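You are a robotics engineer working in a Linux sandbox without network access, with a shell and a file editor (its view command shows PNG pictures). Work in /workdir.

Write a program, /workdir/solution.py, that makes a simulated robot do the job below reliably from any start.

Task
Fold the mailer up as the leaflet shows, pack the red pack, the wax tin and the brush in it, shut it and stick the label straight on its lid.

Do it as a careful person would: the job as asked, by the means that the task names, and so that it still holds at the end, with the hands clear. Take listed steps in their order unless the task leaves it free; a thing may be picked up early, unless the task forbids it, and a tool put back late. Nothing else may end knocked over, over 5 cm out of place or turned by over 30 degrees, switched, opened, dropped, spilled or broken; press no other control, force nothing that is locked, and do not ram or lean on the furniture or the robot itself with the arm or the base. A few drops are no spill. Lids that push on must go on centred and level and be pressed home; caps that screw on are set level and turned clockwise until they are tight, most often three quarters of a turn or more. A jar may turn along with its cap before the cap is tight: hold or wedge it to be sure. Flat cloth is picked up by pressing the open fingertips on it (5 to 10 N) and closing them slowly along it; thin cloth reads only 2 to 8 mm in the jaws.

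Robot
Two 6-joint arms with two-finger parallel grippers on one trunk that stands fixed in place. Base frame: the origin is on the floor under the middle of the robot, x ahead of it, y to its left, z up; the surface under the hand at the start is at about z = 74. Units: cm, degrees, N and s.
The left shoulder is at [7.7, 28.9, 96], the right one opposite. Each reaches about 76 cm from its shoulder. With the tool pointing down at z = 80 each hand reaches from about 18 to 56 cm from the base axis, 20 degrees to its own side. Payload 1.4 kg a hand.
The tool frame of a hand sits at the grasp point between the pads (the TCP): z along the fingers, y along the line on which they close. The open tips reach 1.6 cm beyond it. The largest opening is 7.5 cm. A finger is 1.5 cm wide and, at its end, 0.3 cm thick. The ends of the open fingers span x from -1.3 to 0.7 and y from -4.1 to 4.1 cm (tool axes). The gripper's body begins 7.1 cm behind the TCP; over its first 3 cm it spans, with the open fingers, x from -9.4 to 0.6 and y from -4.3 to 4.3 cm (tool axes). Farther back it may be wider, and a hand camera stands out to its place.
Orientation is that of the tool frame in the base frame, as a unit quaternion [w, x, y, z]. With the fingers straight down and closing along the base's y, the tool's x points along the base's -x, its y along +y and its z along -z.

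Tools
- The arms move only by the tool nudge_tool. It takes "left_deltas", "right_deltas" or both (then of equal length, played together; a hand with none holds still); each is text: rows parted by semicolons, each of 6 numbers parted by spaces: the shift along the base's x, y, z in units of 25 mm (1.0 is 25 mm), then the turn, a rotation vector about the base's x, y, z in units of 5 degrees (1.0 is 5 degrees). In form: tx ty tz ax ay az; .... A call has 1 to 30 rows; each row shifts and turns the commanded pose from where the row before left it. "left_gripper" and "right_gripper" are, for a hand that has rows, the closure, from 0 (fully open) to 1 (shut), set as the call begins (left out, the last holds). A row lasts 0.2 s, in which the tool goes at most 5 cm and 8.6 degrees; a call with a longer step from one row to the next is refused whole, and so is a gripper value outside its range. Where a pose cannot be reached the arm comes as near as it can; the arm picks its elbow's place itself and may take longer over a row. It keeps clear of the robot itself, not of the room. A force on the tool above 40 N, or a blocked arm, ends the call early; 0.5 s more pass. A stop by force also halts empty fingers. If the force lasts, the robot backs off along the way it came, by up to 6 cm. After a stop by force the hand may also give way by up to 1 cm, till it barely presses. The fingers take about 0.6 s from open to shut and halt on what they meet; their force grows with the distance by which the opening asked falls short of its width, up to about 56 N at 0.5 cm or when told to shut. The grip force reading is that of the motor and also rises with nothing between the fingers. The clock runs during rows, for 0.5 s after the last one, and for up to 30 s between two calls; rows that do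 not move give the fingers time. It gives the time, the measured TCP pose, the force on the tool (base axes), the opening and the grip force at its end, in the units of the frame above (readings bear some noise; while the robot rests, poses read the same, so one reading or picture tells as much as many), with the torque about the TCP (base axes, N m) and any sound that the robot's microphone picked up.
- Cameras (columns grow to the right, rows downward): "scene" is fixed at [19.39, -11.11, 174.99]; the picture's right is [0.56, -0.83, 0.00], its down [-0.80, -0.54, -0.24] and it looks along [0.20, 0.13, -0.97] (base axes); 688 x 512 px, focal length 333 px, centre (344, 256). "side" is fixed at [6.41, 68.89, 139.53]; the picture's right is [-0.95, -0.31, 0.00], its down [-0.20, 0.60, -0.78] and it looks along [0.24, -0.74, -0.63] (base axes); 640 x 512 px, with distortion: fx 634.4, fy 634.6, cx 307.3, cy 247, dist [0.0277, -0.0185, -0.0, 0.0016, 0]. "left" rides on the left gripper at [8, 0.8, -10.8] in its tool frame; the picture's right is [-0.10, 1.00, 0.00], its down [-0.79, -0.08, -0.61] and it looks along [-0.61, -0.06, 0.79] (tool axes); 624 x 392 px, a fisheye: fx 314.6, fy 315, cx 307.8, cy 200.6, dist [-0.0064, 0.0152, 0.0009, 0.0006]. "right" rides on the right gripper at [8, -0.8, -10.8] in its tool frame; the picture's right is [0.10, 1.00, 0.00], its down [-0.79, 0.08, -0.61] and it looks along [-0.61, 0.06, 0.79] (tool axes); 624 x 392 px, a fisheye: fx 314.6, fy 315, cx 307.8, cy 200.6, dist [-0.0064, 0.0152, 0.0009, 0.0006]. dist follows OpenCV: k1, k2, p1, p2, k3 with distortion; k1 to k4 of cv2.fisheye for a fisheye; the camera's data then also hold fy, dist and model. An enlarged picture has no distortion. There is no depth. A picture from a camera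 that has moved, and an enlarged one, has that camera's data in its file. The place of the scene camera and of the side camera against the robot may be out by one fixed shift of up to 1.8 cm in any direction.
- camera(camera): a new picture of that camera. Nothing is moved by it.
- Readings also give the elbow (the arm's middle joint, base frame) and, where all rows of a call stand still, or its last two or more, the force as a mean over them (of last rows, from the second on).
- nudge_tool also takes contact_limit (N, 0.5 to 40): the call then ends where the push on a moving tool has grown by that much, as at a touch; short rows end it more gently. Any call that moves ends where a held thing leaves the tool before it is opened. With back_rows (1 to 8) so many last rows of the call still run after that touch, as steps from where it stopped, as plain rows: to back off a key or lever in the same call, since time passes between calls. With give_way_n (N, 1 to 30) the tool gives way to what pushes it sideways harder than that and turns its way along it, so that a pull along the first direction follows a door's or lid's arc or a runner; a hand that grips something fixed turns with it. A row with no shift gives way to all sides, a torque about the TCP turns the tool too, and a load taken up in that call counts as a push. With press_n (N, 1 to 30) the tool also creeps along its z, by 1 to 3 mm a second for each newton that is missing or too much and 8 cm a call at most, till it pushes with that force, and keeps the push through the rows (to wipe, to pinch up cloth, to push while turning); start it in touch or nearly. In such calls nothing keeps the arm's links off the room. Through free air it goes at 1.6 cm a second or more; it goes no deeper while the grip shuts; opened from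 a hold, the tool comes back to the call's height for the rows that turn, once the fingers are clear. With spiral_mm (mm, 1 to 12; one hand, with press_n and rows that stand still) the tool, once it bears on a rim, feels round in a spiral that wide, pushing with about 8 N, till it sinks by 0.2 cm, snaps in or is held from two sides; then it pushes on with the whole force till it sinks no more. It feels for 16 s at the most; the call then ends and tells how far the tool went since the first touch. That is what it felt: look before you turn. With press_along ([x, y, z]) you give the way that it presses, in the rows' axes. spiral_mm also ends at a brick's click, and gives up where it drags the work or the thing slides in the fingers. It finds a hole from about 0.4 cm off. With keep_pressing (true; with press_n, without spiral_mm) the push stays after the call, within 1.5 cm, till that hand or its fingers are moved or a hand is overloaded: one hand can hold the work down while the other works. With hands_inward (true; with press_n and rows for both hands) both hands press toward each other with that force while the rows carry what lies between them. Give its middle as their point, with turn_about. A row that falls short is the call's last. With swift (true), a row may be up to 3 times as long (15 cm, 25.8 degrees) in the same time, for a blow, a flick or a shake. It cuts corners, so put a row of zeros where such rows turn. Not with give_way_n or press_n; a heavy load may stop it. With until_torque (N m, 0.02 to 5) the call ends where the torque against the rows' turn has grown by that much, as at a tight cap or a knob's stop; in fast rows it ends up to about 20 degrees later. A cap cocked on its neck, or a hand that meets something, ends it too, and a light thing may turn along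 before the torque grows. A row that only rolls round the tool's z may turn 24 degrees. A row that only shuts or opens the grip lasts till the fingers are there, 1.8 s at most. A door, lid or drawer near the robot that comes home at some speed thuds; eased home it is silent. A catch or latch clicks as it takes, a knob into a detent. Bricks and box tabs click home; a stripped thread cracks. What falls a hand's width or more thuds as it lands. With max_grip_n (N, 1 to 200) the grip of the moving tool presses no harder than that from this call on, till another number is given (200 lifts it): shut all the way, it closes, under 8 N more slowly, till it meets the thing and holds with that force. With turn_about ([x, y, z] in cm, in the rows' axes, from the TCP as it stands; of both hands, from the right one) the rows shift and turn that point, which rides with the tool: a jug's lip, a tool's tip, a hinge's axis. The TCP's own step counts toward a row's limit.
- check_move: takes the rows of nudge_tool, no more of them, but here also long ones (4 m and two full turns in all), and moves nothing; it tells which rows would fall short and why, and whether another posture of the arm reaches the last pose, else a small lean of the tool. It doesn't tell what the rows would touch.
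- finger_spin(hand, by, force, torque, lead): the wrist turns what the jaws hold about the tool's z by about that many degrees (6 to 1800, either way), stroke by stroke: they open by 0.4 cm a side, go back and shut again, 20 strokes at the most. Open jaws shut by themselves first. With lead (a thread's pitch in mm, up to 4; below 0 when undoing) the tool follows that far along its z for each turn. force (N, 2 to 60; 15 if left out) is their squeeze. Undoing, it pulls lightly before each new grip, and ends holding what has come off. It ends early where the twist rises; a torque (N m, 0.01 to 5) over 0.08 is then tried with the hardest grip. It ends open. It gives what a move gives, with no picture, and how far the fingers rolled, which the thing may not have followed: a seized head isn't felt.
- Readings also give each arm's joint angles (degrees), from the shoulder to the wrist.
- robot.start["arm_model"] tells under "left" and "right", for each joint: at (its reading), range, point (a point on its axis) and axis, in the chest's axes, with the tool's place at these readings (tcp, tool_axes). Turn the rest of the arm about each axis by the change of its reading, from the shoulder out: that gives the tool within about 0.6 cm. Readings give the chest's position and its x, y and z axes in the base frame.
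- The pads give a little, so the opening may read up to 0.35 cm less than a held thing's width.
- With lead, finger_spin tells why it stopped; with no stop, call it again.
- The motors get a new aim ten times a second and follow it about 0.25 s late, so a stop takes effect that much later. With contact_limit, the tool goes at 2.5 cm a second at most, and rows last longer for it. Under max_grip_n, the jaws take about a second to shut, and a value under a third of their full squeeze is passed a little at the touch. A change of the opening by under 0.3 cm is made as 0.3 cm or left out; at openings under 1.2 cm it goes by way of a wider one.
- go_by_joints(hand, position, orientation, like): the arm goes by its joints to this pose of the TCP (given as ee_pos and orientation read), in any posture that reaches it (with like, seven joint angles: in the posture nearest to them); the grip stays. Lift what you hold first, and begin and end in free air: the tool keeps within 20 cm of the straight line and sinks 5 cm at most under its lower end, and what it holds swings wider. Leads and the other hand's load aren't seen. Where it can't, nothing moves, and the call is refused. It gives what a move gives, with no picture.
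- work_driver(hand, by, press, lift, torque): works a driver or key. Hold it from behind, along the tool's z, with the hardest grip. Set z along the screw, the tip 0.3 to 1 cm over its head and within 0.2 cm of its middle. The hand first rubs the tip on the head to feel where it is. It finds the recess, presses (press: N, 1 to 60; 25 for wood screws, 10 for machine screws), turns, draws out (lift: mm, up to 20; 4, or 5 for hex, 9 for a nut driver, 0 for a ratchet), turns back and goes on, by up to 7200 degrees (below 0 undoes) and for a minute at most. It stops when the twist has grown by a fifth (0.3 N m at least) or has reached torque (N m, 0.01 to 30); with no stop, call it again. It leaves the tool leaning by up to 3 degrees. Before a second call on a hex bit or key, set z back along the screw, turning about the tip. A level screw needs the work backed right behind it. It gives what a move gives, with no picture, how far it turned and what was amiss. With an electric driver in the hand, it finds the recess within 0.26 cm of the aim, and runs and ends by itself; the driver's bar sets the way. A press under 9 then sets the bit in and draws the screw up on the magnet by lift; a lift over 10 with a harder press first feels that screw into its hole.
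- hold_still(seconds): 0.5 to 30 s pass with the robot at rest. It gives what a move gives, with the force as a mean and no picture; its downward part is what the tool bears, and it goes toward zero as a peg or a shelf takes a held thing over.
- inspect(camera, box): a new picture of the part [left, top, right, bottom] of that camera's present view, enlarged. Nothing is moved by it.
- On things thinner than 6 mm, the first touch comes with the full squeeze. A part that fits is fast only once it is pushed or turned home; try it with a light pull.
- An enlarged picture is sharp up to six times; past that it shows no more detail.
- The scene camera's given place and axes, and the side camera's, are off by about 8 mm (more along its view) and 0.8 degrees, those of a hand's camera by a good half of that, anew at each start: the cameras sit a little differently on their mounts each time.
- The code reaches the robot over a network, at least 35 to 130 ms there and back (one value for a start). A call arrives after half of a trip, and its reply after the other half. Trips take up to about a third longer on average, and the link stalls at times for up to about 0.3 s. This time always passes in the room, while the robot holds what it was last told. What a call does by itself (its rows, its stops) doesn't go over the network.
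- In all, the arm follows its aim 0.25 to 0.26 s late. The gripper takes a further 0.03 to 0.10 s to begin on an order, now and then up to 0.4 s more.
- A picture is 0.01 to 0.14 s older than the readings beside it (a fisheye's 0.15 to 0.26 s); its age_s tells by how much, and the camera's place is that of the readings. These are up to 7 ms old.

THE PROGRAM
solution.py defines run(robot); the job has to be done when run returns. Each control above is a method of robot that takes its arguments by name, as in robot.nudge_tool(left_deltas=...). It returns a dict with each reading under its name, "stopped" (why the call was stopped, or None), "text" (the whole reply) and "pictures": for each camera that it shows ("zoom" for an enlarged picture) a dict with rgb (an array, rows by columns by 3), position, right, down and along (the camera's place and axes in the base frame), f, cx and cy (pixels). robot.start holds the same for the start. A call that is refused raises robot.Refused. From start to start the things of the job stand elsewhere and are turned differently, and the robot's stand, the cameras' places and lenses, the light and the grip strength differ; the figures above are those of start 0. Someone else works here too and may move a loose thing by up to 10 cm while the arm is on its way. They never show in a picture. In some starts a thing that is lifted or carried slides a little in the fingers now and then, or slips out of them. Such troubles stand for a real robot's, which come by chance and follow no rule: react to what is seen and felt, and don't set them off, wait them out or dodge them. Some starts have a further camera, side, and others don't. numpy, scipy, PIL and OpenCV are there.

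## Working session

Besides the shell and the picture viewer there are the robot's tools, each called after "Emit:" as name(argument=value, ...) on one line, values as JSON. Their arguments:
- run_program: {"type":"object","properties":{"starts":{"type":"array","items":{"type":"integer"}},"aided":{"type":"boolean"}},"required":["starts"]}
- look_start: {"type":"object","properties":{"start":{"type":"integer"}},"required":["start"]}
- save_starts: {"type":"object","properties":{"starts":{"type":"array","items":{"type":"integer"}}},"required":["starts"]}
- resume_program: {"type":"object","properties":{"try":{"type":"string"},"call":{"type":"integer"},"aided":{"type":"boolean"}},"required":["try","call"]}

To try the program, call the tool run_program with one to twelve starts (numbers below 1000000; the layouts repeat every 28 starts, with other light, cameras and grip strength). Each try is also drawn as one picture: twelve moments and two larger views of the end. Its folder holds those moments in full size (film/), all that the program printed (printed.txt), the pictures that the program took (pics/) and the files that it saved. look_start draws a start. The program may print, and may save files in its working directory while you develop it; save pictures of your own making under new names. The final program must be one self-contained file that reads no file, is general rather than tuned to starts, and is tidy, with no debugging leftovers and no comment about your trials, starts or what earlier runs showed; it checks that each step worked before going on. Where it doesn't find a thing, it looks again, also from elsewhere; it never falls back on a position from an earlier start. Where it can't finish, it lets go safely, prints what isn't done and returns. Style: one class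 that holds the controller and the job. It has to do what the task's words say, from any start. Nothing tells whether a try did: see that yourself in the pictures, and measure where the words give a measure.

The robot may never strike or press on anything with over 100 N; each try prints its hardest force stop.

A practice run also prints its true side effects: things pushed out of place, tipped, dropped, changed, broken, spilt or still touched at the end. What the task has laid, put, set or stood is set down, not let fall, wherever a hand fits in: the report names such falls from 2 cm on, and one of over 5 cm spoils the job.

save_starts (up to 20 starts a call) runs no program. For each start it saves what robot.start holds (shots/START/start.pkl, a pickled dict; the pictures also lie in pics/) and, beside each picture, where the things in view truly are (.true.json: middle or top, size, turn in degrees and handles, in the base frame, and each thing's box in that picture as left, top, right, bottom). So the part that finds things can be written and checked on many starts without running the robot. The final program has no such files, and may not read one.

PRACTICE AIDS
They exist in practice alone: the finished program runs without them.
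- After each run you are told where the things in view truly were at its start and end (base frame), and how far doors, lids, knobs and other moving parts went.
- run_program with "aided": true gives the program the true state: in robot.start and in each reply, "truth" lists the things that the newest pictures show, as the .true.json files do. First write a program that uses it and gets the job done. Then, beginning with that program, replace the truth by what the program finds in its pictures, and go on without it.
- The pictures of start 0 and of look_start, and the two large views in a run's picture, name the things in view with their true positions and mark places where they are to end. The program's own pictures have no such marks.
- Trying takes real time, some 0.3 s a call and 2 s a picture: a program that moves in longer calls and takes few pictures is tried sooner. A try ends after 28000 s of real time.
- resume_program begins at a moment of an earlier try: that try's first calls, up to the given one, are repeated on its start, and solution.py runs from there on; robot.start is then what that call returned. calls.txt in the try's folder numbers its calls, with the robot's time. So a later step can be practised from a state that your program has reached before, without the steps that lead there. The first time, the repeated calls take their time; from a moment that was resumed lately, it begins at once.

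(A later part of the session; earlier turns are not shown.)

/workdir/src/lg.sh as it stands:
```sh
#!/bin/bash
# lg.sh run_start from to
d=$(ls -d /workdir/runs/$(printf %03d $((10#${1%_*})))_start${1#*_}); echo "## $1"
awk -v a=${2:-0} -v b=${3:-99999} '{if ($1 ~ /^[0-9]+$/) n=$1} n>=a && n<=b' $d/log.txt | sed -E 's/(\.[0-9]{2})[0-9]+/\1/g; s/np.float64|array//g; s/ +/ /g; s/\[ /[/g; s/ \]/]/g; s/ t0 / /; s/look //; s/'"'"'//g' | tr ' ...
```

```bash
cd /workdir/src; for s in 1 6 14 19; do ./lg.sh 96_$s 90 420 | cut -c1-2600; done
```

```text
## 96_1
103 [30.3 -6.1 -0.1] |103 place back ears ((5.16), ([31., -6., 10.]))|115 [31.7 -6.1 6.9] |115 place back ears ((5.16), ([31., -6., 10.]))|127 [32.1 -6.1 8.9] |138 nip left back ear 1.05 0.35 3.7|145 [32. -6.1 8.9] | Trouble stopped in row 3 (left hand): the force on the tool passed its limit at 51 N (the readings are from send|153 STOP 104.0 112.0 [step, nip, touch, go, move]|164 [32. -6.1 8.9] |175 nip left back ear 0.70 0.33 3.61|182 [32. -5.6 9.9] |193 nip left back ear 0.69 0.09 3.67|200 [32. -5.4 9.9] |213 nip left back ear 0.58 0.11 3.54|220 [31.6 -4.4 8.9] |231 nip left back ear 0.55 0.13 3.56|238 [31.1 -3.7 6.9] |249 nip left back ear 0.86 0.26 3.5|256 [29.3 -1.7 -0.1] | Trouble stopped in row 1 (left hand): the force on the tool passed its limit at 40 N (the readings are from send|266 STOP 102.0 111.0 [insist, step, nip, jaws, move]|277 [28.8 -1.2 -2.1] | Trouble the left back ear is not folded fold_back_ear|
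## 96_6
101 [34.2 1.4 -5.8] |101 place back ears ((-1.17), ([34.22, 1.36, -5.84]))|109 nip left back ear -0.06 0.17 3.74|116 [34.3 2. -5.8] |126 nip left back ear -0.06 0.14 3.7|133 [34.4 2.5 -5.8] |144 nip left back ear -0.03 0.21 4.38|151 [34.2 3.1 -6.8] LBE=10|164 [34.1 3. -6.8] LBE=95|172 nip right back ear -0.13 0.11 3.59|179 [34.1 2.5 -7.8] |188 nip right back ear -0.14 0.11 3.94|195 [33.6 1.7 -5.8] RBE=7|210 [33.6 1.7 -4.8] |222 [33.6 1.8 -4.8] RBE=12|237 [33.6 1.8 -4.8] RBE=93|246 level 20.0|246 held right 0.2|249 top 0.0 0.2 [33.2 1.7 -5.8] BW=64 RBE=87|257 [33.4 1.6 -5.8] BW=25|260 level 50.6|260 held right 0.22|263 top 0.0 0.2 [33.1 1.5 -6.8] BW=78|271 [33.1 1.5 -6.8] BW=32|277 level 58.1|277 held right 0.22|280 top 0.0 0.2 [32.9 1.5 -7.8] BW=76|288 [32.9 1.5 -7.8] BW=34|290 place front ((0.70), ([42., 2., 0.]))|306 [39.2 1.9 -14.8] RBE=89|306 place front ((0.70), ([42., 2., 0.]))|320 [41.4 2.4 -7.8] |320 place front ((0.70), ([42., 2., 0.]))|332 [42.2 2.4 -4.8] |342 nip front wall -0.06 0.18 4.71|349 [41.7 2.4 -4.8] BW=31|359 nip front wall -0.05 0.14 4.58|366 [41.6 2.3 -5.8] FW=4|376 nip front wall -0.06 0.18 4.62|383 [41. 2.1 -7.8] |393 nip front wall -0.03 0.17 5.87|400 [40.8 1.9 -8.8] FW=14|411 lever 44 5.81|417 [41.4 1.8 -8.8] FW=28|
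## 96_14
90 held right 4.86|97 held right 4.86|105 held right 3.29|112 held right 3.29|132 [28.6 9.3 -3.3] |132 place back ears ((3.38), ([28.56, 9.35, -3.34]))|143 nip left back ear -0.04 0.19 4.79|150 [28.6 10. -3.3] LBE=13|162 [28.6 10. -4.3] LBE=94|171 nip right back ear -0.10 0.15 3.63|178 [28.6 9.4 -4.3] |189 nip right back ear -0.13 0.11 4.73|196 [28.3 8.7 -3.3] RBE=14|209 [28.3 8.7 -3.3] RBE=94|215 level 17.0|215 held right 0.21|218 top 0.0 0.21 [28.2 8.7 -4.3] BW=38 RBE=87|226 [28.2 8.6 -4.3] BW=11|232 level 36.8|232 held right 0.21|235 top 0.0 0.21 [28.1 8.6 -4.3] BW=50|243 [28.1 8.6 -4.3] BW=17|246 level 42.9|246 held right 0.21|249 top 0.0 0.21 [28. 8.6 -4.3] BW=56|257 [28. 8.6 -4.3] BW=20|263 level 46.2|263 held right 0.21|266 top 0.0 0.21 [28. 8.5 -4.3] BW=60|274 [28. 8.5 -4.3] BW=23| Trouble the back wall is not creased lift_lid|
## 96_19
92 held right 3.29|96 held right 3.29|104 held right 4.87|109 held right 4.87|129 [31.2 2.5 -3.9] |129 place back ears ((-1.91), ([31.19, 2.5 , -3.92]))|139 nip left back ear 0.00 0.24 4.09|146 [31. 3.2 -4.9] LBE=7|159 [31.2 3.2 -6.9] LBE=94|167 nip right back ear -0.16 0.08 3.6|174 [31.2 2.6 -6.9] |184 nip right back ear -0.16 0.10 4.28|191 [30.7 2. -3.9] RBE=9|206 [30.8 2. -3.9] RBE=94|212 level 20.0|212 held right 0.19|215 top 0.0 0.22 [30.4 1.9 -4.9] BW=50 RBE=87|223 [30.4 1.9 -4.9] BW=17|226 level 42.8|226 held right 0.19|229 top 0.0 0.19 [30.3 1.9 -5.9] BW=65|237 [30.3 1.8 -5.9] BW=25|240 level 50.6|240 held right 0.19|243 top 0.0 0.19 [30. 1.7 -6.9] BW=67|251 [30. 1.7 -6.9] BW=28|254 level 53.9|254 held right 0.19|257 top 0.0 0.19 [29.9 1.7 -6.9] BW=67|265 [29.9 1.7 -6.9] BW=30| Trouble the back wall is not creased lift_lid|
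```

```bash
cd /workdir/src; wc -l *.py mk.sh lg.sh; cat mk.sh; cat geo.py model.py const.py
```

```text
   19 const.py
  269 ctl.py
   25 dry.py
    6 e.py
   66 finish.py
  366 fold.py
  178 geo.py
   65 harness.py
   20 lib.py
  145 model.py
  108 plan.py
  136 see.py
  243 sight.py
    4 t2.py
   13 t3.py
   19 t4.py
   14 t5.py
   12 t6.py
    6 t7.py
    2 mk.sh
    4 lg.sh
 1720 total
#!/bin/bash
cd /workdir/src; cat geo.py model.py sight.py const.py ctl.py see.py plan.py fold.py finish.py harness.py ${1:-e.py} > ../solution.py; python3 -m py_compile ../solution.py
import re
import numpy as np
import cv2
from functools import lru_cache
from itertools import cycle
from types import SimpleNamespace
from scipy import ndimage
from scipy.optimize import least_squares
from scipy.spatial import ConvexHull, KDTree
from scipy.sparse.csgraph import dijkstra
from scipy.spatial.distance import cdist
from scipy.spatial.transform import Rotation

HANDS = ("left", "right")
TABLE = 74.0
JOINTS = [0, 1, 3, 4, 5, 6]
# Degrees by which a joint trails its command, its play, and its servo gain in N m per degree.
FRICTION = np.array([0.3, 1.18, 0.85, 0.78, 0.68, 0.6])
DROOP = np.array([0.0, -0.25, -0.1, -0.1, -0.05, 0.0])
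PLAY = np.array([0.22, 0.06, 0.02, 0.05, 0.05, 0.06])
GAIN = np.radians([80.0, 80.0, 80.0, 10.0, 10.0, 10.0])
# Error terms of an arm: joint zeros, camera mount (shift, turn), stand (shift, turn), sag of joints 2 to 5.
ERROR_MEAN = np.r_[0, 0.4, 0.2, np.zeros(9), 0.3, 0, 0.1, 0, -0.75, 0, 0.06, 0.03, 0.55, 1.15]
ERROR_SPREAD = np.r_[0.5, 0.8, 0.8, 2.5, 2.0, 3.0, [0.35] * 3, [0.3] * 3, 0.9, 0.3, 0.25, 0.15, 0.25, 0.05, 0.03, 0.04, 0.1, 0.2]


def vec(*values):
    return np.array(values, float)


def unit(v):
    v = np.asarray(v, float)
    return v / np.maximum(np.linalg.norm(v, axis=-1, keepdims=True), 1e-12)


def turn(degrees):
    """Rotation matrix of a rotation vector in degrees."""
    return cv2.Rodrigues(np.radians(np.asarray(degrees, float)))[0]


def turn_of(matrix):
    return np.degrees(Rotation.from_matrix(matrix[:3, :3]).as_rotvec())


def pose(position=(0, 0, 0), rotation=None):
    result = np.eye(4)
    result[:3, 3] = position
    if rotation is not None:
        result[:3, :3] = rotation
    return result


def on_table(x, y, yaw=0.0):
    return pose((x, y, TABLE), turn((0, 0, yaw)))


def place_of(frame):
    return vec(frame[0, 3], frame[1, 3], np.degrees(np.arctan2(frame[1, 0], frame[0, 0])))


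def cos_sin(degrees):
    return vec(np.cos(np.radians(degrees)), np.sin(np.radians(degrees)))


def lean(arm, yaw=0.0, pitch=0.0, roll=0.0):
    """A hand pointing down, pitched forward, then rolled and turned toward the robot's middle."""
    return turn((0, 0, -arm.side * yaw)) @ turn((-arm.side * roll, 0, 0)) @ turn((0, -pitch, 0)) @ np.diag([-1.0, 1, -1])


def about(point, degrees):
    """The motion that turns about an axis through a point."""
    rotation = turn(degrees)
    return pose(np.asarray(point, float) - rotation @ point, rotation)


def inverse(frame):
    return pose(-frame[:3, :3].T @ frame[:3, 3], frame[:3, :3].T)


def carry(frame, points):
    return np.asarray(points, float) @ frame[:3, :3].T + frame[:3, 3]


def difference(a, b):
    """Shift and turn that lead from pose b to pose a."""
    return np.r_[a[:3, 3] - b[:3, 3], turn_of(a[:3, :3] @ b[:3, :3].T)]


def shifted(frame, step):
    return pose(frame[:3, 3] + step[:3], turn(step[3:]) @ frame[:3, :3])


def chain(arm, angles):
    """Tool pose, joint places and joint axes at the given joint angles."""
    frame = np.eye(4)
    places, axes = [], []
    for point, axis, angle in zip(arm.points, arm.axes, angles - arm.zero):
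        places.append(carry(frame, point))
        axes.append(frame[:3, :3] @ axis)
        frame = frame @ about(point, axis * angle)
    return frame @ arm.tool, np.array(places), np.array(axes)


def weight_torques(arm, angles):
    tool, places, axes = chain(arm, angles)
    centres = np.array([places[1:3].mean(0), places[2:4].mean(0), places[3], places[4], carry(tool, [-4.4, 0, -12])])
    weights = vec(1.4, 1.0, 0.45, 0.4, 0.8) * 0.0981 * (vec(1, 2, 2, 3, 5) >= np.arange(6)[:, None])
    levers = weights @ centres - weights.sum(1)[:, None] * places
    return levers[:, 0] * axes[:, 1] - levers[:, 1] * axes[:, 0]


def true_pose(arm, angles, way, errors=None, load=None):
    """Where the tool really is at these motor readings, reached in the directions `way`."""
    errors = arm.errors if errors is None else errors
    load = weight_torques(arm, angles) if load is None else load
    sag = np.r_[0, errors[18:22], 0] * (load - vec(0, 11, 5.7, 0.6, 0, 0))
    stand = pose(errors[12:15]) @ about(vec(35, 0, 80), errors[15:18])
    return stand @ chain(arm, angles + errors[:6] + sag - PLAY * way)[0]


def solve(arm, goal, angles):
    """Motor angles near the given ones that bring the real tool to the goal, and the miss; the pitch gives way first."""
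    angles, tip = np.array(angles, float), pose(1.5 * UP)
    scale = vec(1, 1, 1, 0.15, 0.025, 0.15)[:, None] * np.kron(np.eye(2), goal[:3, :3].T)
    for _ in range(40):
        miss = scale @ difference(goal @ tip, true_pose(arm, angles, 0.0) @ tip)
        if np.linalg.norm(miss) < 0.01:
            break
        tool, places, axes = chain(arm, angles + arm.errors[:6])
        slope = scale @ np.c_[np.radians(np.cross(axes, (tool @ tip)[:3, 3] - places)), axes].T
        for _ in range(2):
            step = np.linalg.solve(slope.T @ slope + 2e-5 * np.eye(6), slope.T @ miss)
            slope[:, angles == np.where(step > 0, arm.limits[:, 1], arm.limits[:, 0])] = 0
        angles = np.clip(angles + step * min(1.0, 20 / np.abs(step).max()), arm.limits[:, 0], arm.limits[:, 1])
        if np.abs(step).max() < 0.02:
            break
    return angles, np.linalg.norm(miss)


def make_arm(start, name):
    model = start["arm_model"][name]
    chest = vec(0, 0, round(start["chest position"][2]))
    zero = np.array(model["at"])[JOINTS]
    return SimpleNamespace(
        name=name, side=1 if name == "left" else -1, zero=zero,
        limits=np.array(model["range"])[JOINTS] + vec(4, -4),
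        points=np.array(model["point"])[JOINTS] + chest, axes=unit(np.array(model["axis"])[JOINTS]),
        tool=pose(model["tcp"] + chest, Rotation.from_matrix(np.array(model["tool_axes"]).T).as_matrix()),
        errors=ERROR_MEAN.copy(), angles=zero.copy(), aim=zero.copy(), way=np.zeros(6), bias=np.zeros(6))


def read_pose(reply, name):
    w, x, y, z = reply[name + "_orientation"]
    return pose(reply[name + "_ee_pos"], Rotation.from_quat([x, y, z, w]).as_matrix())


def camera_pose(picture):
    axes = np.array([picture["right"], picture["down"], picture["along"]]).T
    return pose(picture["position"], Rotation.from_matrix(axes).as_matrix())


def project(picture, camera, points):
    """Pixels of points for a camera at the given pose."""
    x, y, z = np.moveaxis(carry(inverse(camera), points), -1, 0)
    k = picture.get("dist")
    if picture.get("model") == "fisheye":
        radius = np.hypot(x, y) + 1e-9
        angle = np.arctan2(radius, z)
        bent = angle * np.polyval([k[3], k[2], k[1], k[0], 1], angle ** 2) / radius
        x, y = x * bent, y * bent
    else:
        x, y = x / np.maximum(z, 1e-3), y / np.maximum(z, 1e-3)
        if k is not None:
            r2 = np.minimum(x * x + y * y, 1.5)
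            gain = np.polyval([k[4], k[1], k[0], 1], r2)
            x, y = (x * gain + 2 * k[2] * x * y + k[3] * (r2 + 2 * x * x),
                    y * gain + 2 * k[3] * x * y + k[2] * (r2 + 2 * y * y))
    return np.stack([picture["f"] * x + picture["cx"], picture.get("fy", picture["f"]) * y + picture["cy"]], -1)


UP = vec(0, 0, 1)
CARD = 0.3
TIP = vec(-0.25, 0, 1.55)
FINGER_ENDS = np.array([(0.52, -3.9, 1.43), (0.52, 3.9, 1.43)])


def mailer_panels():
    """The blank in its own frame (x toward the lid, y to the left): parent, hinge and outline of each panel."""
    panels = {}

    def add(name, parent, out, distance, outline):
        out = vec(*out, 0)
        panels[name] = SimpleNamespace(parent=parent, out=out, axis=np.cross(out, UP), point=out * distance + UP * CARD / 2,
                                       outline=np.array(outline, float), length=(np.array(outline) @ out[:2]).max() - distance)

    def whole(half):
        return half + [(x, -y) for x, y in half[::-1]]

    add("base", None, (1, 0), 0, whole([(-5.65, 9.82), (5.65, 9.82)]))
    add("front wall", "base", (-1, 0), 5.65, whole([(-10.9, 0.3), (-11.3, 0.9), (-11.9, 1.15), (-11.9, 9.5), (-5.65, 9.5)]))
    add("back wall", "base", (1, 0), 5.65, whole([(5.65, 9.5), (11.95, 9.5)]))
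    add("lid", "back wall", (1, 0), 11.95, whole([(11.95, 8.7), (22.6, 8.7)]))
    add("tuck flap", "lid", (1, 0), 22.6, whole([(22.6, 8.15), (26, 8.15), (27.1, 7.85), (27.95, 7.05), (28.3, 5.9)]))
    for hand, side in zip(HANDS, (1, -1)):
        ear = np.array([(5.95, 9.5), (5.95, 14.2), (6.3, 14.65), (10.2, 14.65), (11.5, 12.3), (11.75, 9.5)])
        for name, parent, distance, outline in (
                ("front ear", "front wall", 9.5, ear * (-1, 1)), ("back ear", "back wall", 9.5, ear),
                ("outer wall", "base", 9.82, [(-5.75, 9.82), (-5.75, 16.13), (5.75, 16.13), (5.75, 9.82)]),
                ("wall top", hand + " outer wall", 16.13, [(-5.35, 16.13), (-5.32, 16.8), (5.32, 16.8), (5.35, 16.13)]),
                ("inner wall", hand + " wall top", 16.8, [(-5.32, 16.8), (-5.05, 22.8), (5.05, 22.8), (5.32, 16.8)]),
                ("lid wing", "lid", 8.7, [(12.2, 8.7), (12.5, 10.3), (13.4, 11.7), (14.7, 12.9), (16.6, 14), (20.2, 14), (21.9, 8.7)])):
            add(hand + " " + name, parent, (0, side), distance, np.multiply(outline, (1, side)))
    return panels


PANELS = mailer_panels()


def panel_frame(name, folds):
    """The motion that takes a panel from the flat blank to where the folds put it."""
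    panel = PANELS[name]
    if panel.parent is None:
        return np.eye(4)
    return panel_frame(panel.parent, folds) @ about(panel.point, panel.axis * folds.get(name, 0.0))


def beside(panel, along, distance, height):
    """A point at some distance outside a panel's hinge."""
    return np.r_[(panel.point + panel.out * distance)[:2] + along, height]


def block(xs, ys, zs):
    return np.array(np.meshgrid(xs, ys, zs), float).reshape(3, -1).T


@lru_cache(None)
def panel_points(name, step=0.7):
    """Points all over a panel of the flat blank."""
    outline = PANELS[name].outline
    rim = [np.linspace(a, b, int(np.linalg.norm(b - a) / step) + 2) for a, b in zip(outline, np.roll(outline, 1, 0))]
    grid = block(*(np.arange(low, high, 1.5 * step) for low, high in zip(outline.min(0), outline.max(0))), 0)[:, :2]
    inner = [p for p in grid if cv2.pointPolygonTest(outline.astype(np.float32), tuple(p), False) > 0]
    return np.insert(np.vstack(rim + inner), 2, CARD / 2, 1)


@lru_cache(None)
def hand_parts(side, width):
    """Convex pieces of a hand in its tool frame; the first two are the fingertips."""
    cuts = ((1.55, -1.0, 0.3), (0, -1.8, 0.6), (-3, -5.2, 1.6), (-5.5, -9.5, 2.4))
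    parts = [np.vstack([block((heel, 0.5), (k * width / 2, k * (width / 2 + thick)), z) for z, heel, thick in pair])
             for pair in zip(cuts, cuts[1:]) for k in (1, -1)]
    parts += [block((-9.4, 0.6), (-4.3, 4.3), (-10.5, -5.5)), block((-7, -2), (-5.25 - width / 2, 0), (-7.5, -5)),
              block((-7.2, -1.6), (-2.8, 2.8), (-21, -10.5)), block((-2, 9), (-1.5, 1.5), (-13.5, -11.5)),
              block((7.5, 10.5), (0.8 * side - 1.5, 0.8 * side + 1.5), (-13.5, -10.5))]
    return [ConvexHull(part) for part in parts]


def hand_gaps(side, tool, width, points, first=0):
    """About how far each of the points is from the hand; below zero where it lies inside."""
    local = carry(inverse(tool), points)
    return np.min([(part.equations[:, :3] @ local.T + part.equations[:, 3:]).max(0) for part in hand_parts(side, round(width, 1))[first:]], 0)


def clearance(side, tool, width, points, first=0):
    return hand_gaps(side, tool, width, points, first).min()


def hand_corners(side, tool, width, first=0):
    return carry(tool, np.vstack([part.points for part in hand_parts(side, round(width, 1))[first:]]))


def balls(points, radius=0.0):
    return np.c_[points, np.full(len(points), radius)]


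def arm_balls(arm, angles):
    """Balls that cover the links from the shoulder to the wrist."""
    tool, places, axes = chain(arm, angles)
    wrist = carry(tool, (-4.4, 0, -16.6))
    return balls(np.vstack([np.linspace(places[1], places[2], 6), np.linspace(places[2], places[3], 8),
                            (places[3] + wrist) / 2, wrist - 5.5 * axes[4]]), 4.3)


def hand_balls(tool):
    """Balls that cover a hand."""
    return np.vstack([balls(carry(tool, block((-7, -2), (-4, 0, 3), -7.5)), 3.5), balls(carry(tool, block(-2, (-2, 2), -2)), 3.2),
                      balls(carry(tool, block((-4.4, 0, 3, 6, 9), 0, -12)), 2.8)])


def room(arm, angles, width, obstacles, first=0):
    """How far an arm at these angles is from the nearest of the obstacles, given as balls."""
    tool = true_pose(arm, angles, 0.0)
    links = arm_balls(arm, angles)[6:]
    gap = (cdist(links[:, :3], obstacles[:, :3]) - links[:, 3:] - obstacles[:, 3]).min()
    near = obstacles[np.linalg.norm(obstacles[:, :3] - carry(tool, (-1, 0, -9)), axis=1) - obstacles[:, 3] < 18]
    if len(near):
        gap = min(gap, (hand_gaps(arm.side, tool, width, near[:, :3], first) - near[:, 3]).min())
    return min(gap, hand_corners(arm.side, tool, width, first)[:, 2].min() - TABLE, 4.0)


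CHEST = block((16.5, 13), np.arange(-42, 42, 1.5), (79.2, 81.5, 84, 86.2))
ITEMS = ("red pack", "wax tin", "brush")
LABEL = block((-4.25, 4.25), (-2.5, 2.5), 0)
LABEL_SEAT = pose((-4.05, 0, 7.5))
# Corner points of the loose things, each in a frame on the table under its middle, and their foot's middle for the leaflet.
SOLIDS = {
    "red pack": block((-3.1, 3.1), (-2.25, 2.25), (0, 1.7)),
    "wax tin": np.array([(*2.5 * cos_sin(angle), z) for angle in range(0, 360, 20) for z in (0, 1.7)]),
    "brush": np.vstack([block((-3.5, 3.5), (-1.7, 1.7), (0, 1.0)), block((-3.1, 3.1), (-1.4, 1.4), 1.8)]),
    "label feeder": block((-5.9, 5.9), (-6, 6), (0, 7.5)),
    "leaflet": np.vstack([block(0, (-20, 20), 0), block(12, (-20, 20), 26.5)]),
}


@lru_cache(None)
def solid_points(name):
    """Points on and in a loose thing, about a centimetre apart."""
    corners = SOLIDS[name]
    if name == "leaflet":
        return np.linspace(np.linspace(*corners[:2], 25), np.linspace(*corners[2:], 25), 18).reshape(-1, 3)
    grid = block(*(np.linspace(low, high, int(high - low) + 1) for low, high in zip(corners.min(0), corners.max(0))))
    faces = ConvexHull(corners).equations
    return np.vstack([corners, grid[np.abs((grid @ faces[:, :3].T + faces[:, 3]).max(1)) < 0.3]])


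# Where each hand looks at the blank from: ahead, outward and above its middle, then yaw, pitch and roll.
STUDY_POSES = ((0, 10, 20, 0, 0, 0), (0, 6, 15, 40, 5, 0), (2, 8, 15, 90, 5, 0), (8, 4, 13, 100, 15, 10),
               (0, 10, 13, 90, 30, 0), (-4, 14, 13, 90, 46, 0), (-4, 4, 12, 60, 25, -15), (-4, 0, 12, 20, 15, 15),
               (-1, 6, 12, 0, 30, 0), (-1, 16, 12, 0, 15, 38), (0, 8, 13, 0, 26, 22), (4, 10, 13, -20, 8, 10))
# Where each hand looks over the table from: x, distance to its own side, yaw.
SURVEY_POSES = ((32, 42, 70), (46, 38, 0), (48, 22, 70), (34, 22, 70), (40, 8, 0))
# For each stage: the best place for the mailer, and the hardest hand poses as hands, u, v outward, z, yaw, pitch, roll.
STAGES = {
    "back ears": ((32, 0, 0), ((HANDS, 8.5, 15.9, 0.7, 0, 25, 30), (HANDS, 8, 10.5, 1, 0, 18, -36), (HANDS, 2.5, 8, 0.5, 50, 26, 8))),
    "front": ((40, 1, 0), ((HANDS, -10.8, 11.8, 2.6, 90, 40, 0), (HANDS, -5.6, 4, 4, 90, 35, 0))),
    "right side": ((40, 0, 0), ((HANDS, 8.4, 9.5, 2.4, 0, 8, 0), (HANDS, 5, 9.4, 3.7, 0, 52, 0), (["left"], -1.5, 9.4, 9, 0, 38, 0),
                                (["right"], 0, 24.5, 1.2, 0, 10, 42), (["right"], -2.3, 19, 7, 0, 16, 35))),
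    "left side": ((39, -3, 0), ((["left"], 0, 24.5, 1.2, 0, 10, 42), (["left"], -2.3, 10, 2.6, 0, 18, 0), (["left"], -2.3, 19, 7, 0, 16, 35),
                                (["left"], 0, 4.4, 5, 0, 30, 18), (["right"], 0, 9.4, 4, 0, 30, 0))),
    "lid": ((38, -4, 0), ((HANDS, 5.65, 4.5, 25, 90, 35, 0), (HANDS, 10, 12, 11.8, 90, 60, 0), (["right"], 12.5, 1, 4, 90, 35, 0))),
}
PITCHES = (-34, -23, -12, -4, 5, 14, 23, 32, 42, 50)
```

```bash
cd /workdir/src; cat ctl.py
```

```text
class Trouble(Exception):
    """A step did not work out."""


class MailerJob:
    """Drives both arms; folds, packs, shuts and labels the mailer."""

    def __init__(self, robot):
        self.robot = robot
        self.reply = robot.start
        self.arms = {name: make_arm(robot.start, name) for name in HANDS}
        self.left, self.right = self.arms.values()
        for arm in self.arms.values():
            arm.command = read_pose(robot.start, arm.name)
            arm.trim = np.zeros(6)
            arm.push = np.zeros(3)
            arm.mount = inverse(arm.command) @ camera_pose(robot.start["pictures"][arm.name])
            arm.tips = None
        self.scene_error = np.eye(4)
        self.cameras = HANDS
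        self.box = None
        self.folds = dict.fromkeys(PANELS, 0.0)
        self.things = {}
        self.bare = None
        self.nip_tilts = cycle((1.5, 2.5, 0.7, 3.5))
        self.take(robot.start)

    # Motion

    def take(self, reply):
        self.reply = reply
        for arm in self.arms.values():
            angles = np.array(reply[arm.name + "_joint angles"])[JOINTS]
            tool, places, axes = chain(arm, angles)
            slope = np.c_[np.radians(np.cross(axes, tool[:3, 3] - places)), axes].T
            miss = difference(read_pose(reply, arm.name), tool)
            arm.angles = angles + np.clip(np.linalg.lstsq(slope, miss, rcond=1e-3)[0], -0.06, 0.06)
            arm.width = reply[arm.name + "_gripper_width"]
        return reply

    def where(self, arm):
        return true_pose(arm, arm.angles, arm.way)

    def aimed(self, arm):
        return true_pose(arm, arm.aim, 0.0)

    def order(self, arm, aim, push):
        """The pose to command so that the arm comes to rest at `aim` and pushes with `push`."""
        tool, places, axes = chain(arm, aim)
        friction = FRICTION * vec(1, 0.3 + 0.07 * weight_torques(arm, aim)[1], 1, 1, 1, 1)
        lead = DROOP + arm.trim + arm.way * (friction + PLAY)
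        angles = aim + lead + np.cross(axes, tool[:3, 3] - places) @ push / 100 / GAIN
        return chain(arm, np.clip(angles, arm.limits[:, 0] - 0.5, arm.limits[:, 1] + 0.5))[0]

    def send(self, orders, rest=2, **options):
        """Play lists of commanded poses, one list for each hand named."""
        arms = [self.arms[name] for name in orders]
        ahead = list(zip(*(poses + poses[-1:] * rest for poses in orders.values())))
        while ahead:
            rows, done, last = [], [], [arm.command for arm in arms]
            for index, poses in enumerate(ahead):
                steps = np.array([difference(*pair) for pair in zip(poses, last)])
                parts = int(max(1, np.ceil(np.linalg.norm(steps.reshape(-1, 2, 3), axis=2) / vec(4.9, 8.4)).max()))
                if len(rows) + parts > 30:
                    break
                rows, done, last = rows + [steps / parts / np.repeat([2.5, 5], 3)] * parts, done + [index] * parts, poses
            text = {arm.name + "_deltas": ";".join(" ".join("%.5f" % x for x in row[i]) for row in rows) for i, arm in enumerate(arms)}
            reply = self.take(self.robot.nudge_tool(**text, **options))
            short = [key + " " + str(reply[key]) for key in reply if "out of reach" in key]
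            for arm, commanded in zip(arms, last):
                arm.command = read_pose(reply, arm.name) if reply["stopped"] or short else commanded
            if "left the tool" in (reply["stopped"] or ""):
                row = re.search(r"row (\d+)", reply["stopped"])
                ahead = ahead[done[int(row[1]) - 1 if row else -1]:]
            elif reply["stopped"] or short:
                for arm in arms:
                    arm.aim, arm.push, arm.trim = arm.angles.copy(), np.zeros(3), np.zeros(6)
                raise Trouble(reply["stopped"] or short[0])
            else:
                ahead = ahead[done[-1] + 1:]

    def move(self, paths, speed=8.0, push=None, grip=None, within=None, **options):
        """Lead the real tools through lists of poses, all hands in step."""
        paths = {name: [self.aimed(self.arms[name])] + (list(p) if isinstance(p, list) else [p]) for name, p in paths.items()}
        tracks = {name: [] for name in paths}
        stages = max(map(len, paths.values())) - 1
        ramp = max(np.linalg.norm((push or {}).get(name, 0) - self.arms[name].push) for name in paths) / 2.0
        for k in range(stages):
            legs = {name: (p[min(k, len(p) - 1)], p[min(k + 1, len(p) - 1)]) for name, p in paths.items()}
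            gaps = {name: difference(b, a) for name, (a, b) in legs.items()}
            count = int(max(1, ramp / stages, *(np.ceil(max(np.linalg.norm(g[:3]) / (0.2 * speed), np.linalg.norm(g[3:]) / min(7.5, 1.2 * speed)))
                                 for g in gaps.values())))
            for name in paths:
                tracks[name] += [shifted(legs[name][0], gaps[name] * (i + 1) / count) for i in range(count)]
        aims = {}
        for name, track in tracks.items():
            aims[name] = [self.arms[name].aim]
            for goal in track:
                aim, miss = solve(self.arms[name], goal, aims[name][-1])
                if miss > 0.5:
                    raise Trouble("the %s arm cannot reach %s %s" % (name, goal[:3, 3].round(), aim.round()))
                aims[name].append(aim)
        self.play(aims, push, grip, within, **options)

    def play(self, aims, push=None, grip=None, within=None, **options):
        """Lead the arms through lists of joint angles."""
        orders = {}
        for name in aims:
            arm = self.arms[name]
            pushes = np.linspace(arm.push, (push or {}).get(name, np.zeros(3)), len(aims[name]))
            orders[name] = []
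            for aim, arm.push in zip(aims[name][1:], pushes[1:]):
                way = np.clip(arm.way + (aim - arm.aim) / 0.1, -1, 1)
                arm.trim *= np.exp(-np.abs(aim - arm.aim) / 8 - np.abs(way - arm.way))
                arm.aim, arm.way = aim, way
                orders[name].append(self.order(arm, aim, arm.push))
        options.update({name + "_gripper": float(np.clip(1 - width / 7.5, 0, 1)) for name, width in (grip or {}).items()})
        self.send(orders, **options)
        if within:
            self.settle(list(aims), within)

    def settle(self, names, within):
        """In free air, correct the commands till the tools rest where they should."""
        for _ in range(3):
            orders = {}
            for name in names:
                arm = self.arms[name]
                if np.linalg.norm(difference(self.aimed(arm), self.where(arm))[:3]) > within:
                    miss = arm.aim + PLAY * arm.way - arm.angles
                    off = np.abs(miss) > vec(0.15, 0.2, 0.2, 0.35, 0.4, 0.8)
                    same = miss * arm.way > 0
                    arm.trim = np.where(off, np.where(same, arm.trim + 0.8 * miss, -0.1 * np.sign(miss)), arm.trim)
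                    arm.way = np.where(off, np.sign(miss), arm.way)
                    orders[name] = [self.order(arm, arm.aim, arm.push)]
            if not orders:
                break
            self.send(orders)

    def guide(self, arm, path, most=8.0, step=1.2, force=None, **options):
        """Lead a hand along a path against a resistance, pushing up to `most` newtons where it falls behind."""
        path, track = [self.aimed(arm)] + list(path), []
        for a, b in zip(path, path[1:]):
            gap = difference(b, a)
            count = int(max(np.linalg.norm(gap[:3]) / step, np.linalg.norm(gap[3:]) / 8)) + 1
            track += [(shifted(a, gap * (i + 1) / count), unit(gap[:3])) for i in range(count)]
        force = np.linalg.norm(arm.push) if force is None else force
        for index, (goal, heading) in enumerate(track + track[-1:] * 3):
            self.move({arm.name: goal}, speed=4, push={arm.name: force * heading}, **{"rest": 0, **options})
            behind = (goal - self.where(arm))[:3, 3] @ heading
            if index >= len(track) - 1 and (behind < 0.35 or force >= most):
                break
            force = np.clip(force + np.clip(1.8 * behind, -4, 2.5), 0, most)
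        return behind

    def urge(self, goals, most=16, axes=(0, 0, 1), rounds=6, **options):
        """Bring hands to poses against a resistance along the given axes, pushing harder where they fall short."""
        push = {name: self.arms[name].push for name in goals}
        for _ in range(rounds):
            self.move(goals, 4, push, **options)
            misses = {name: (goal - self.where(self.arms[name]))[:3, 3] * axes for name, goal in goals.items()}
            push = {name: np.clip(push[name] + np.clip(2.6 * miss, -3, 3), -most, (most, most, 0)) for name, miss in misses.items()}
            if all(np.linalg.norm(push[name] - self.arms[name].push) < 0.9 for name in goals):
                break

    def postures(self, arm, goal, slack=0.4):
        """Joint angles that reach the goal, or None."""
        wrist = carry(goal, (-4.4, 0, -16.6)) - arm.points[0]
        seed = vec(np.degrees(np.arctan2(wrist[1], wrist[0])), 25, 100, 45, 90, 0)
        halfway = shifted(goal, difference(true_pose(arm, seed, 0.0), goal) / 2)
        angles, miss = solve(arm, goal, solve(arm, halfway, seed)[0])
        return angles if miss < slack else None

    def route(self, arm, goal, width, extra):
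        """Joint angles along a way to the goal that keeps clear of everything known."""
        end = self.postures(arm, goal)
        if end is None:
            raise Trouble("the %s arm cannot reach %s" % (arm.name, goal[:3, 3].round()))
        obstacles = self.obstacles(arm)
        wide = max(arm.width, width or 0)
        nodes = [arm.aim, end]
        ends = [(self.aimed(arm), room(arm, arm.aim, wide, obstacles)), (goal, room(arm, end, wide, obstacles))]

        def marks(angles):
            return carry(chain(arm, angles)[0], [(0, 0, 0), (10, 0, -12), (-9, 0, -8)])

        def free(a, b):
            count = int(max(np.abs(b - a) @ vec(0.7, 0.5, 0.5, 0.4, 0.3, 0.2) / 2.0, 2))
            for share in np.random.default_rng(0).permutation(np.arange(1, count + 1) / count):
                angles = a + (b - a) * share
                due = min(gap - 0.25 + 0.15 * np.linalg.norm(marks(angles) - marks(node), axis=1).min() for node, (_, gap) in zip(nodes, ends))
                if room(arm, angles, wide, obstacles) < min(2.0 + extra, due):
                    return False
            return True

        known, rng = {}, np.random.default_rng(1)
        for attempt in range(6):
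            for node, (frame, _) in zip(nodes[:2], ends):
                steps = [np.r_[UP * rise - back * frame[:3, 2], 0, 0, 0] for rise, back in ((6, 0), (14, 0), (24, 0), (0, 7), (8, 8))]
                if attempt > 1:
                    steps = rng.normal((-2, 6 * arm.side, 12, 0, -10, 0), (7, 10, 8, 15, 15, 25), (8, 6))
                nodes += [solve(arm, shifted(frame, step), node)[0] for step in steps if attempt]
            flat = np.array([marks(node).ravel() for node in nodes])
            cost = cdist(flat, flat) + 0.1 * cdist(nodes, nodes) + 5
            while True:
                for (i, j), passable in known.items():
                    cost[i, j] = cost[j, i] = cost[i, j] * passable
                before = dijkstra(cost, indices=1, return_predecessors=True)[1]
                if before[0] < 0:
                    break
                route = [0]
                while route[-1] != 1:
                    route.append(before[route[-1]])
                legs = list(zip(route, route[1:]))
                if all(known[leg] if leg in known else known.setdefault(leg, free(nodes[leg[0]], nodes[leg[1]])) for leg in legs):
                    aims = [arm.aim]
                    for i, j in legs:
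                        count = int(max(np.linalg.norm(marks(nodes[i]) - marks(nodes[j]), axis=1).max() / 2.6, np.abs(nodes[i] - nodes[j]).max() / 7)) + 1
                        aims += [*np.linspace(nodes[i], nodes[j], count + 1)[1:], nodes[j]]
                    return aims
        raise Trouble("no clear way for the %s arm to %s" % (arm.name, goal[:3, 3].round()))

    def travel(self, arm, goal, grip=None, extra=0.0, **options):
        for attempt in range(3):
            aims = self.route(arm, goal, grip, extra + attempt)
            try:
                return self.play({arm.name: aims}, grip=None if grip is None else {arm.name: grip}, **options)
            except Trouble:
                if attempt == 2:
                    raise

    def obstacles(self, arm, but=None):
        other = self.other(arm)
        found = [balls(block((15.5, 13, 10, 7, 4), np.arange(-42, 42, 2), (80.2, 82.7, 85.2)), 2),
                 balls(block(6, (-30, 30), (88, 92, 96)), 7.5), arm_balls(other, other.angles), hand_balls(self.where(other))]
        if "label feeder" not in self.things:
            found.append(balls(block(np.arange(20, 60, 4), np.arange(-40, 56, 4), TABLE + 3), 4.7))
        if self.box is not None:
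            found.append(balls(self.mailer_points(self.box), CARD / 2))
        return np.vstack(found + [balls(carry(frame, solid_points(name)), 0.3) for name, frame in self.things.items() if name != but])

    def other(self, arm):
        return self.left if arm is self.right else self.right

    def at(self, point, rotation, tip=TIP):
        """The tool pose that puts a point of the hand on a point in the mailer's frame."""
        return self.box @ pose(np.asarray(point, float) - rotation @ tip, rotation)

    def go(self, arm, path, speed=12, press=None, grip=None, **options):
        """Move one hand; `press` is a downward force, or a force in the mailer's frame."""
        push = None if press is None else {arm.name: -UP * press if np.isscalar(press) else self.box[:3, :3] @ press}
        self.move({arm.name: path}, speed, push, None if grip is None else {arm.name: grip}, **options)

    def jaws(self, arm, width, force=200):
        """Set the opening; under a force limit the fingers are slow, so wait till they stand."""
        for rest in (4, 5, 4, 4):
            before = arm.width
            self.move({arm.name: self.aimed(arm)}, push={arm.name: arm.push}, grip={arm.name: width}, max_grip_n=force, rest=rest)
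            if force == 200 or arm.width < width + 0.35 or before - arm.width < 0.9:
                break

    def rise(self, arm, height):
        if arm.push.any():
            self.go(arm, pose(0.7 * UP) @ self.where(arm), speed=3, rest=0)
        self.go(arm, pose(height * UP) @ self.aimed(arm))

    def park(self, arm):
        self.travel(arm, pose((32, 40 * arm.side, 97), lean(arm, 50, 5)), 7.5, max_grip_n=200)
```

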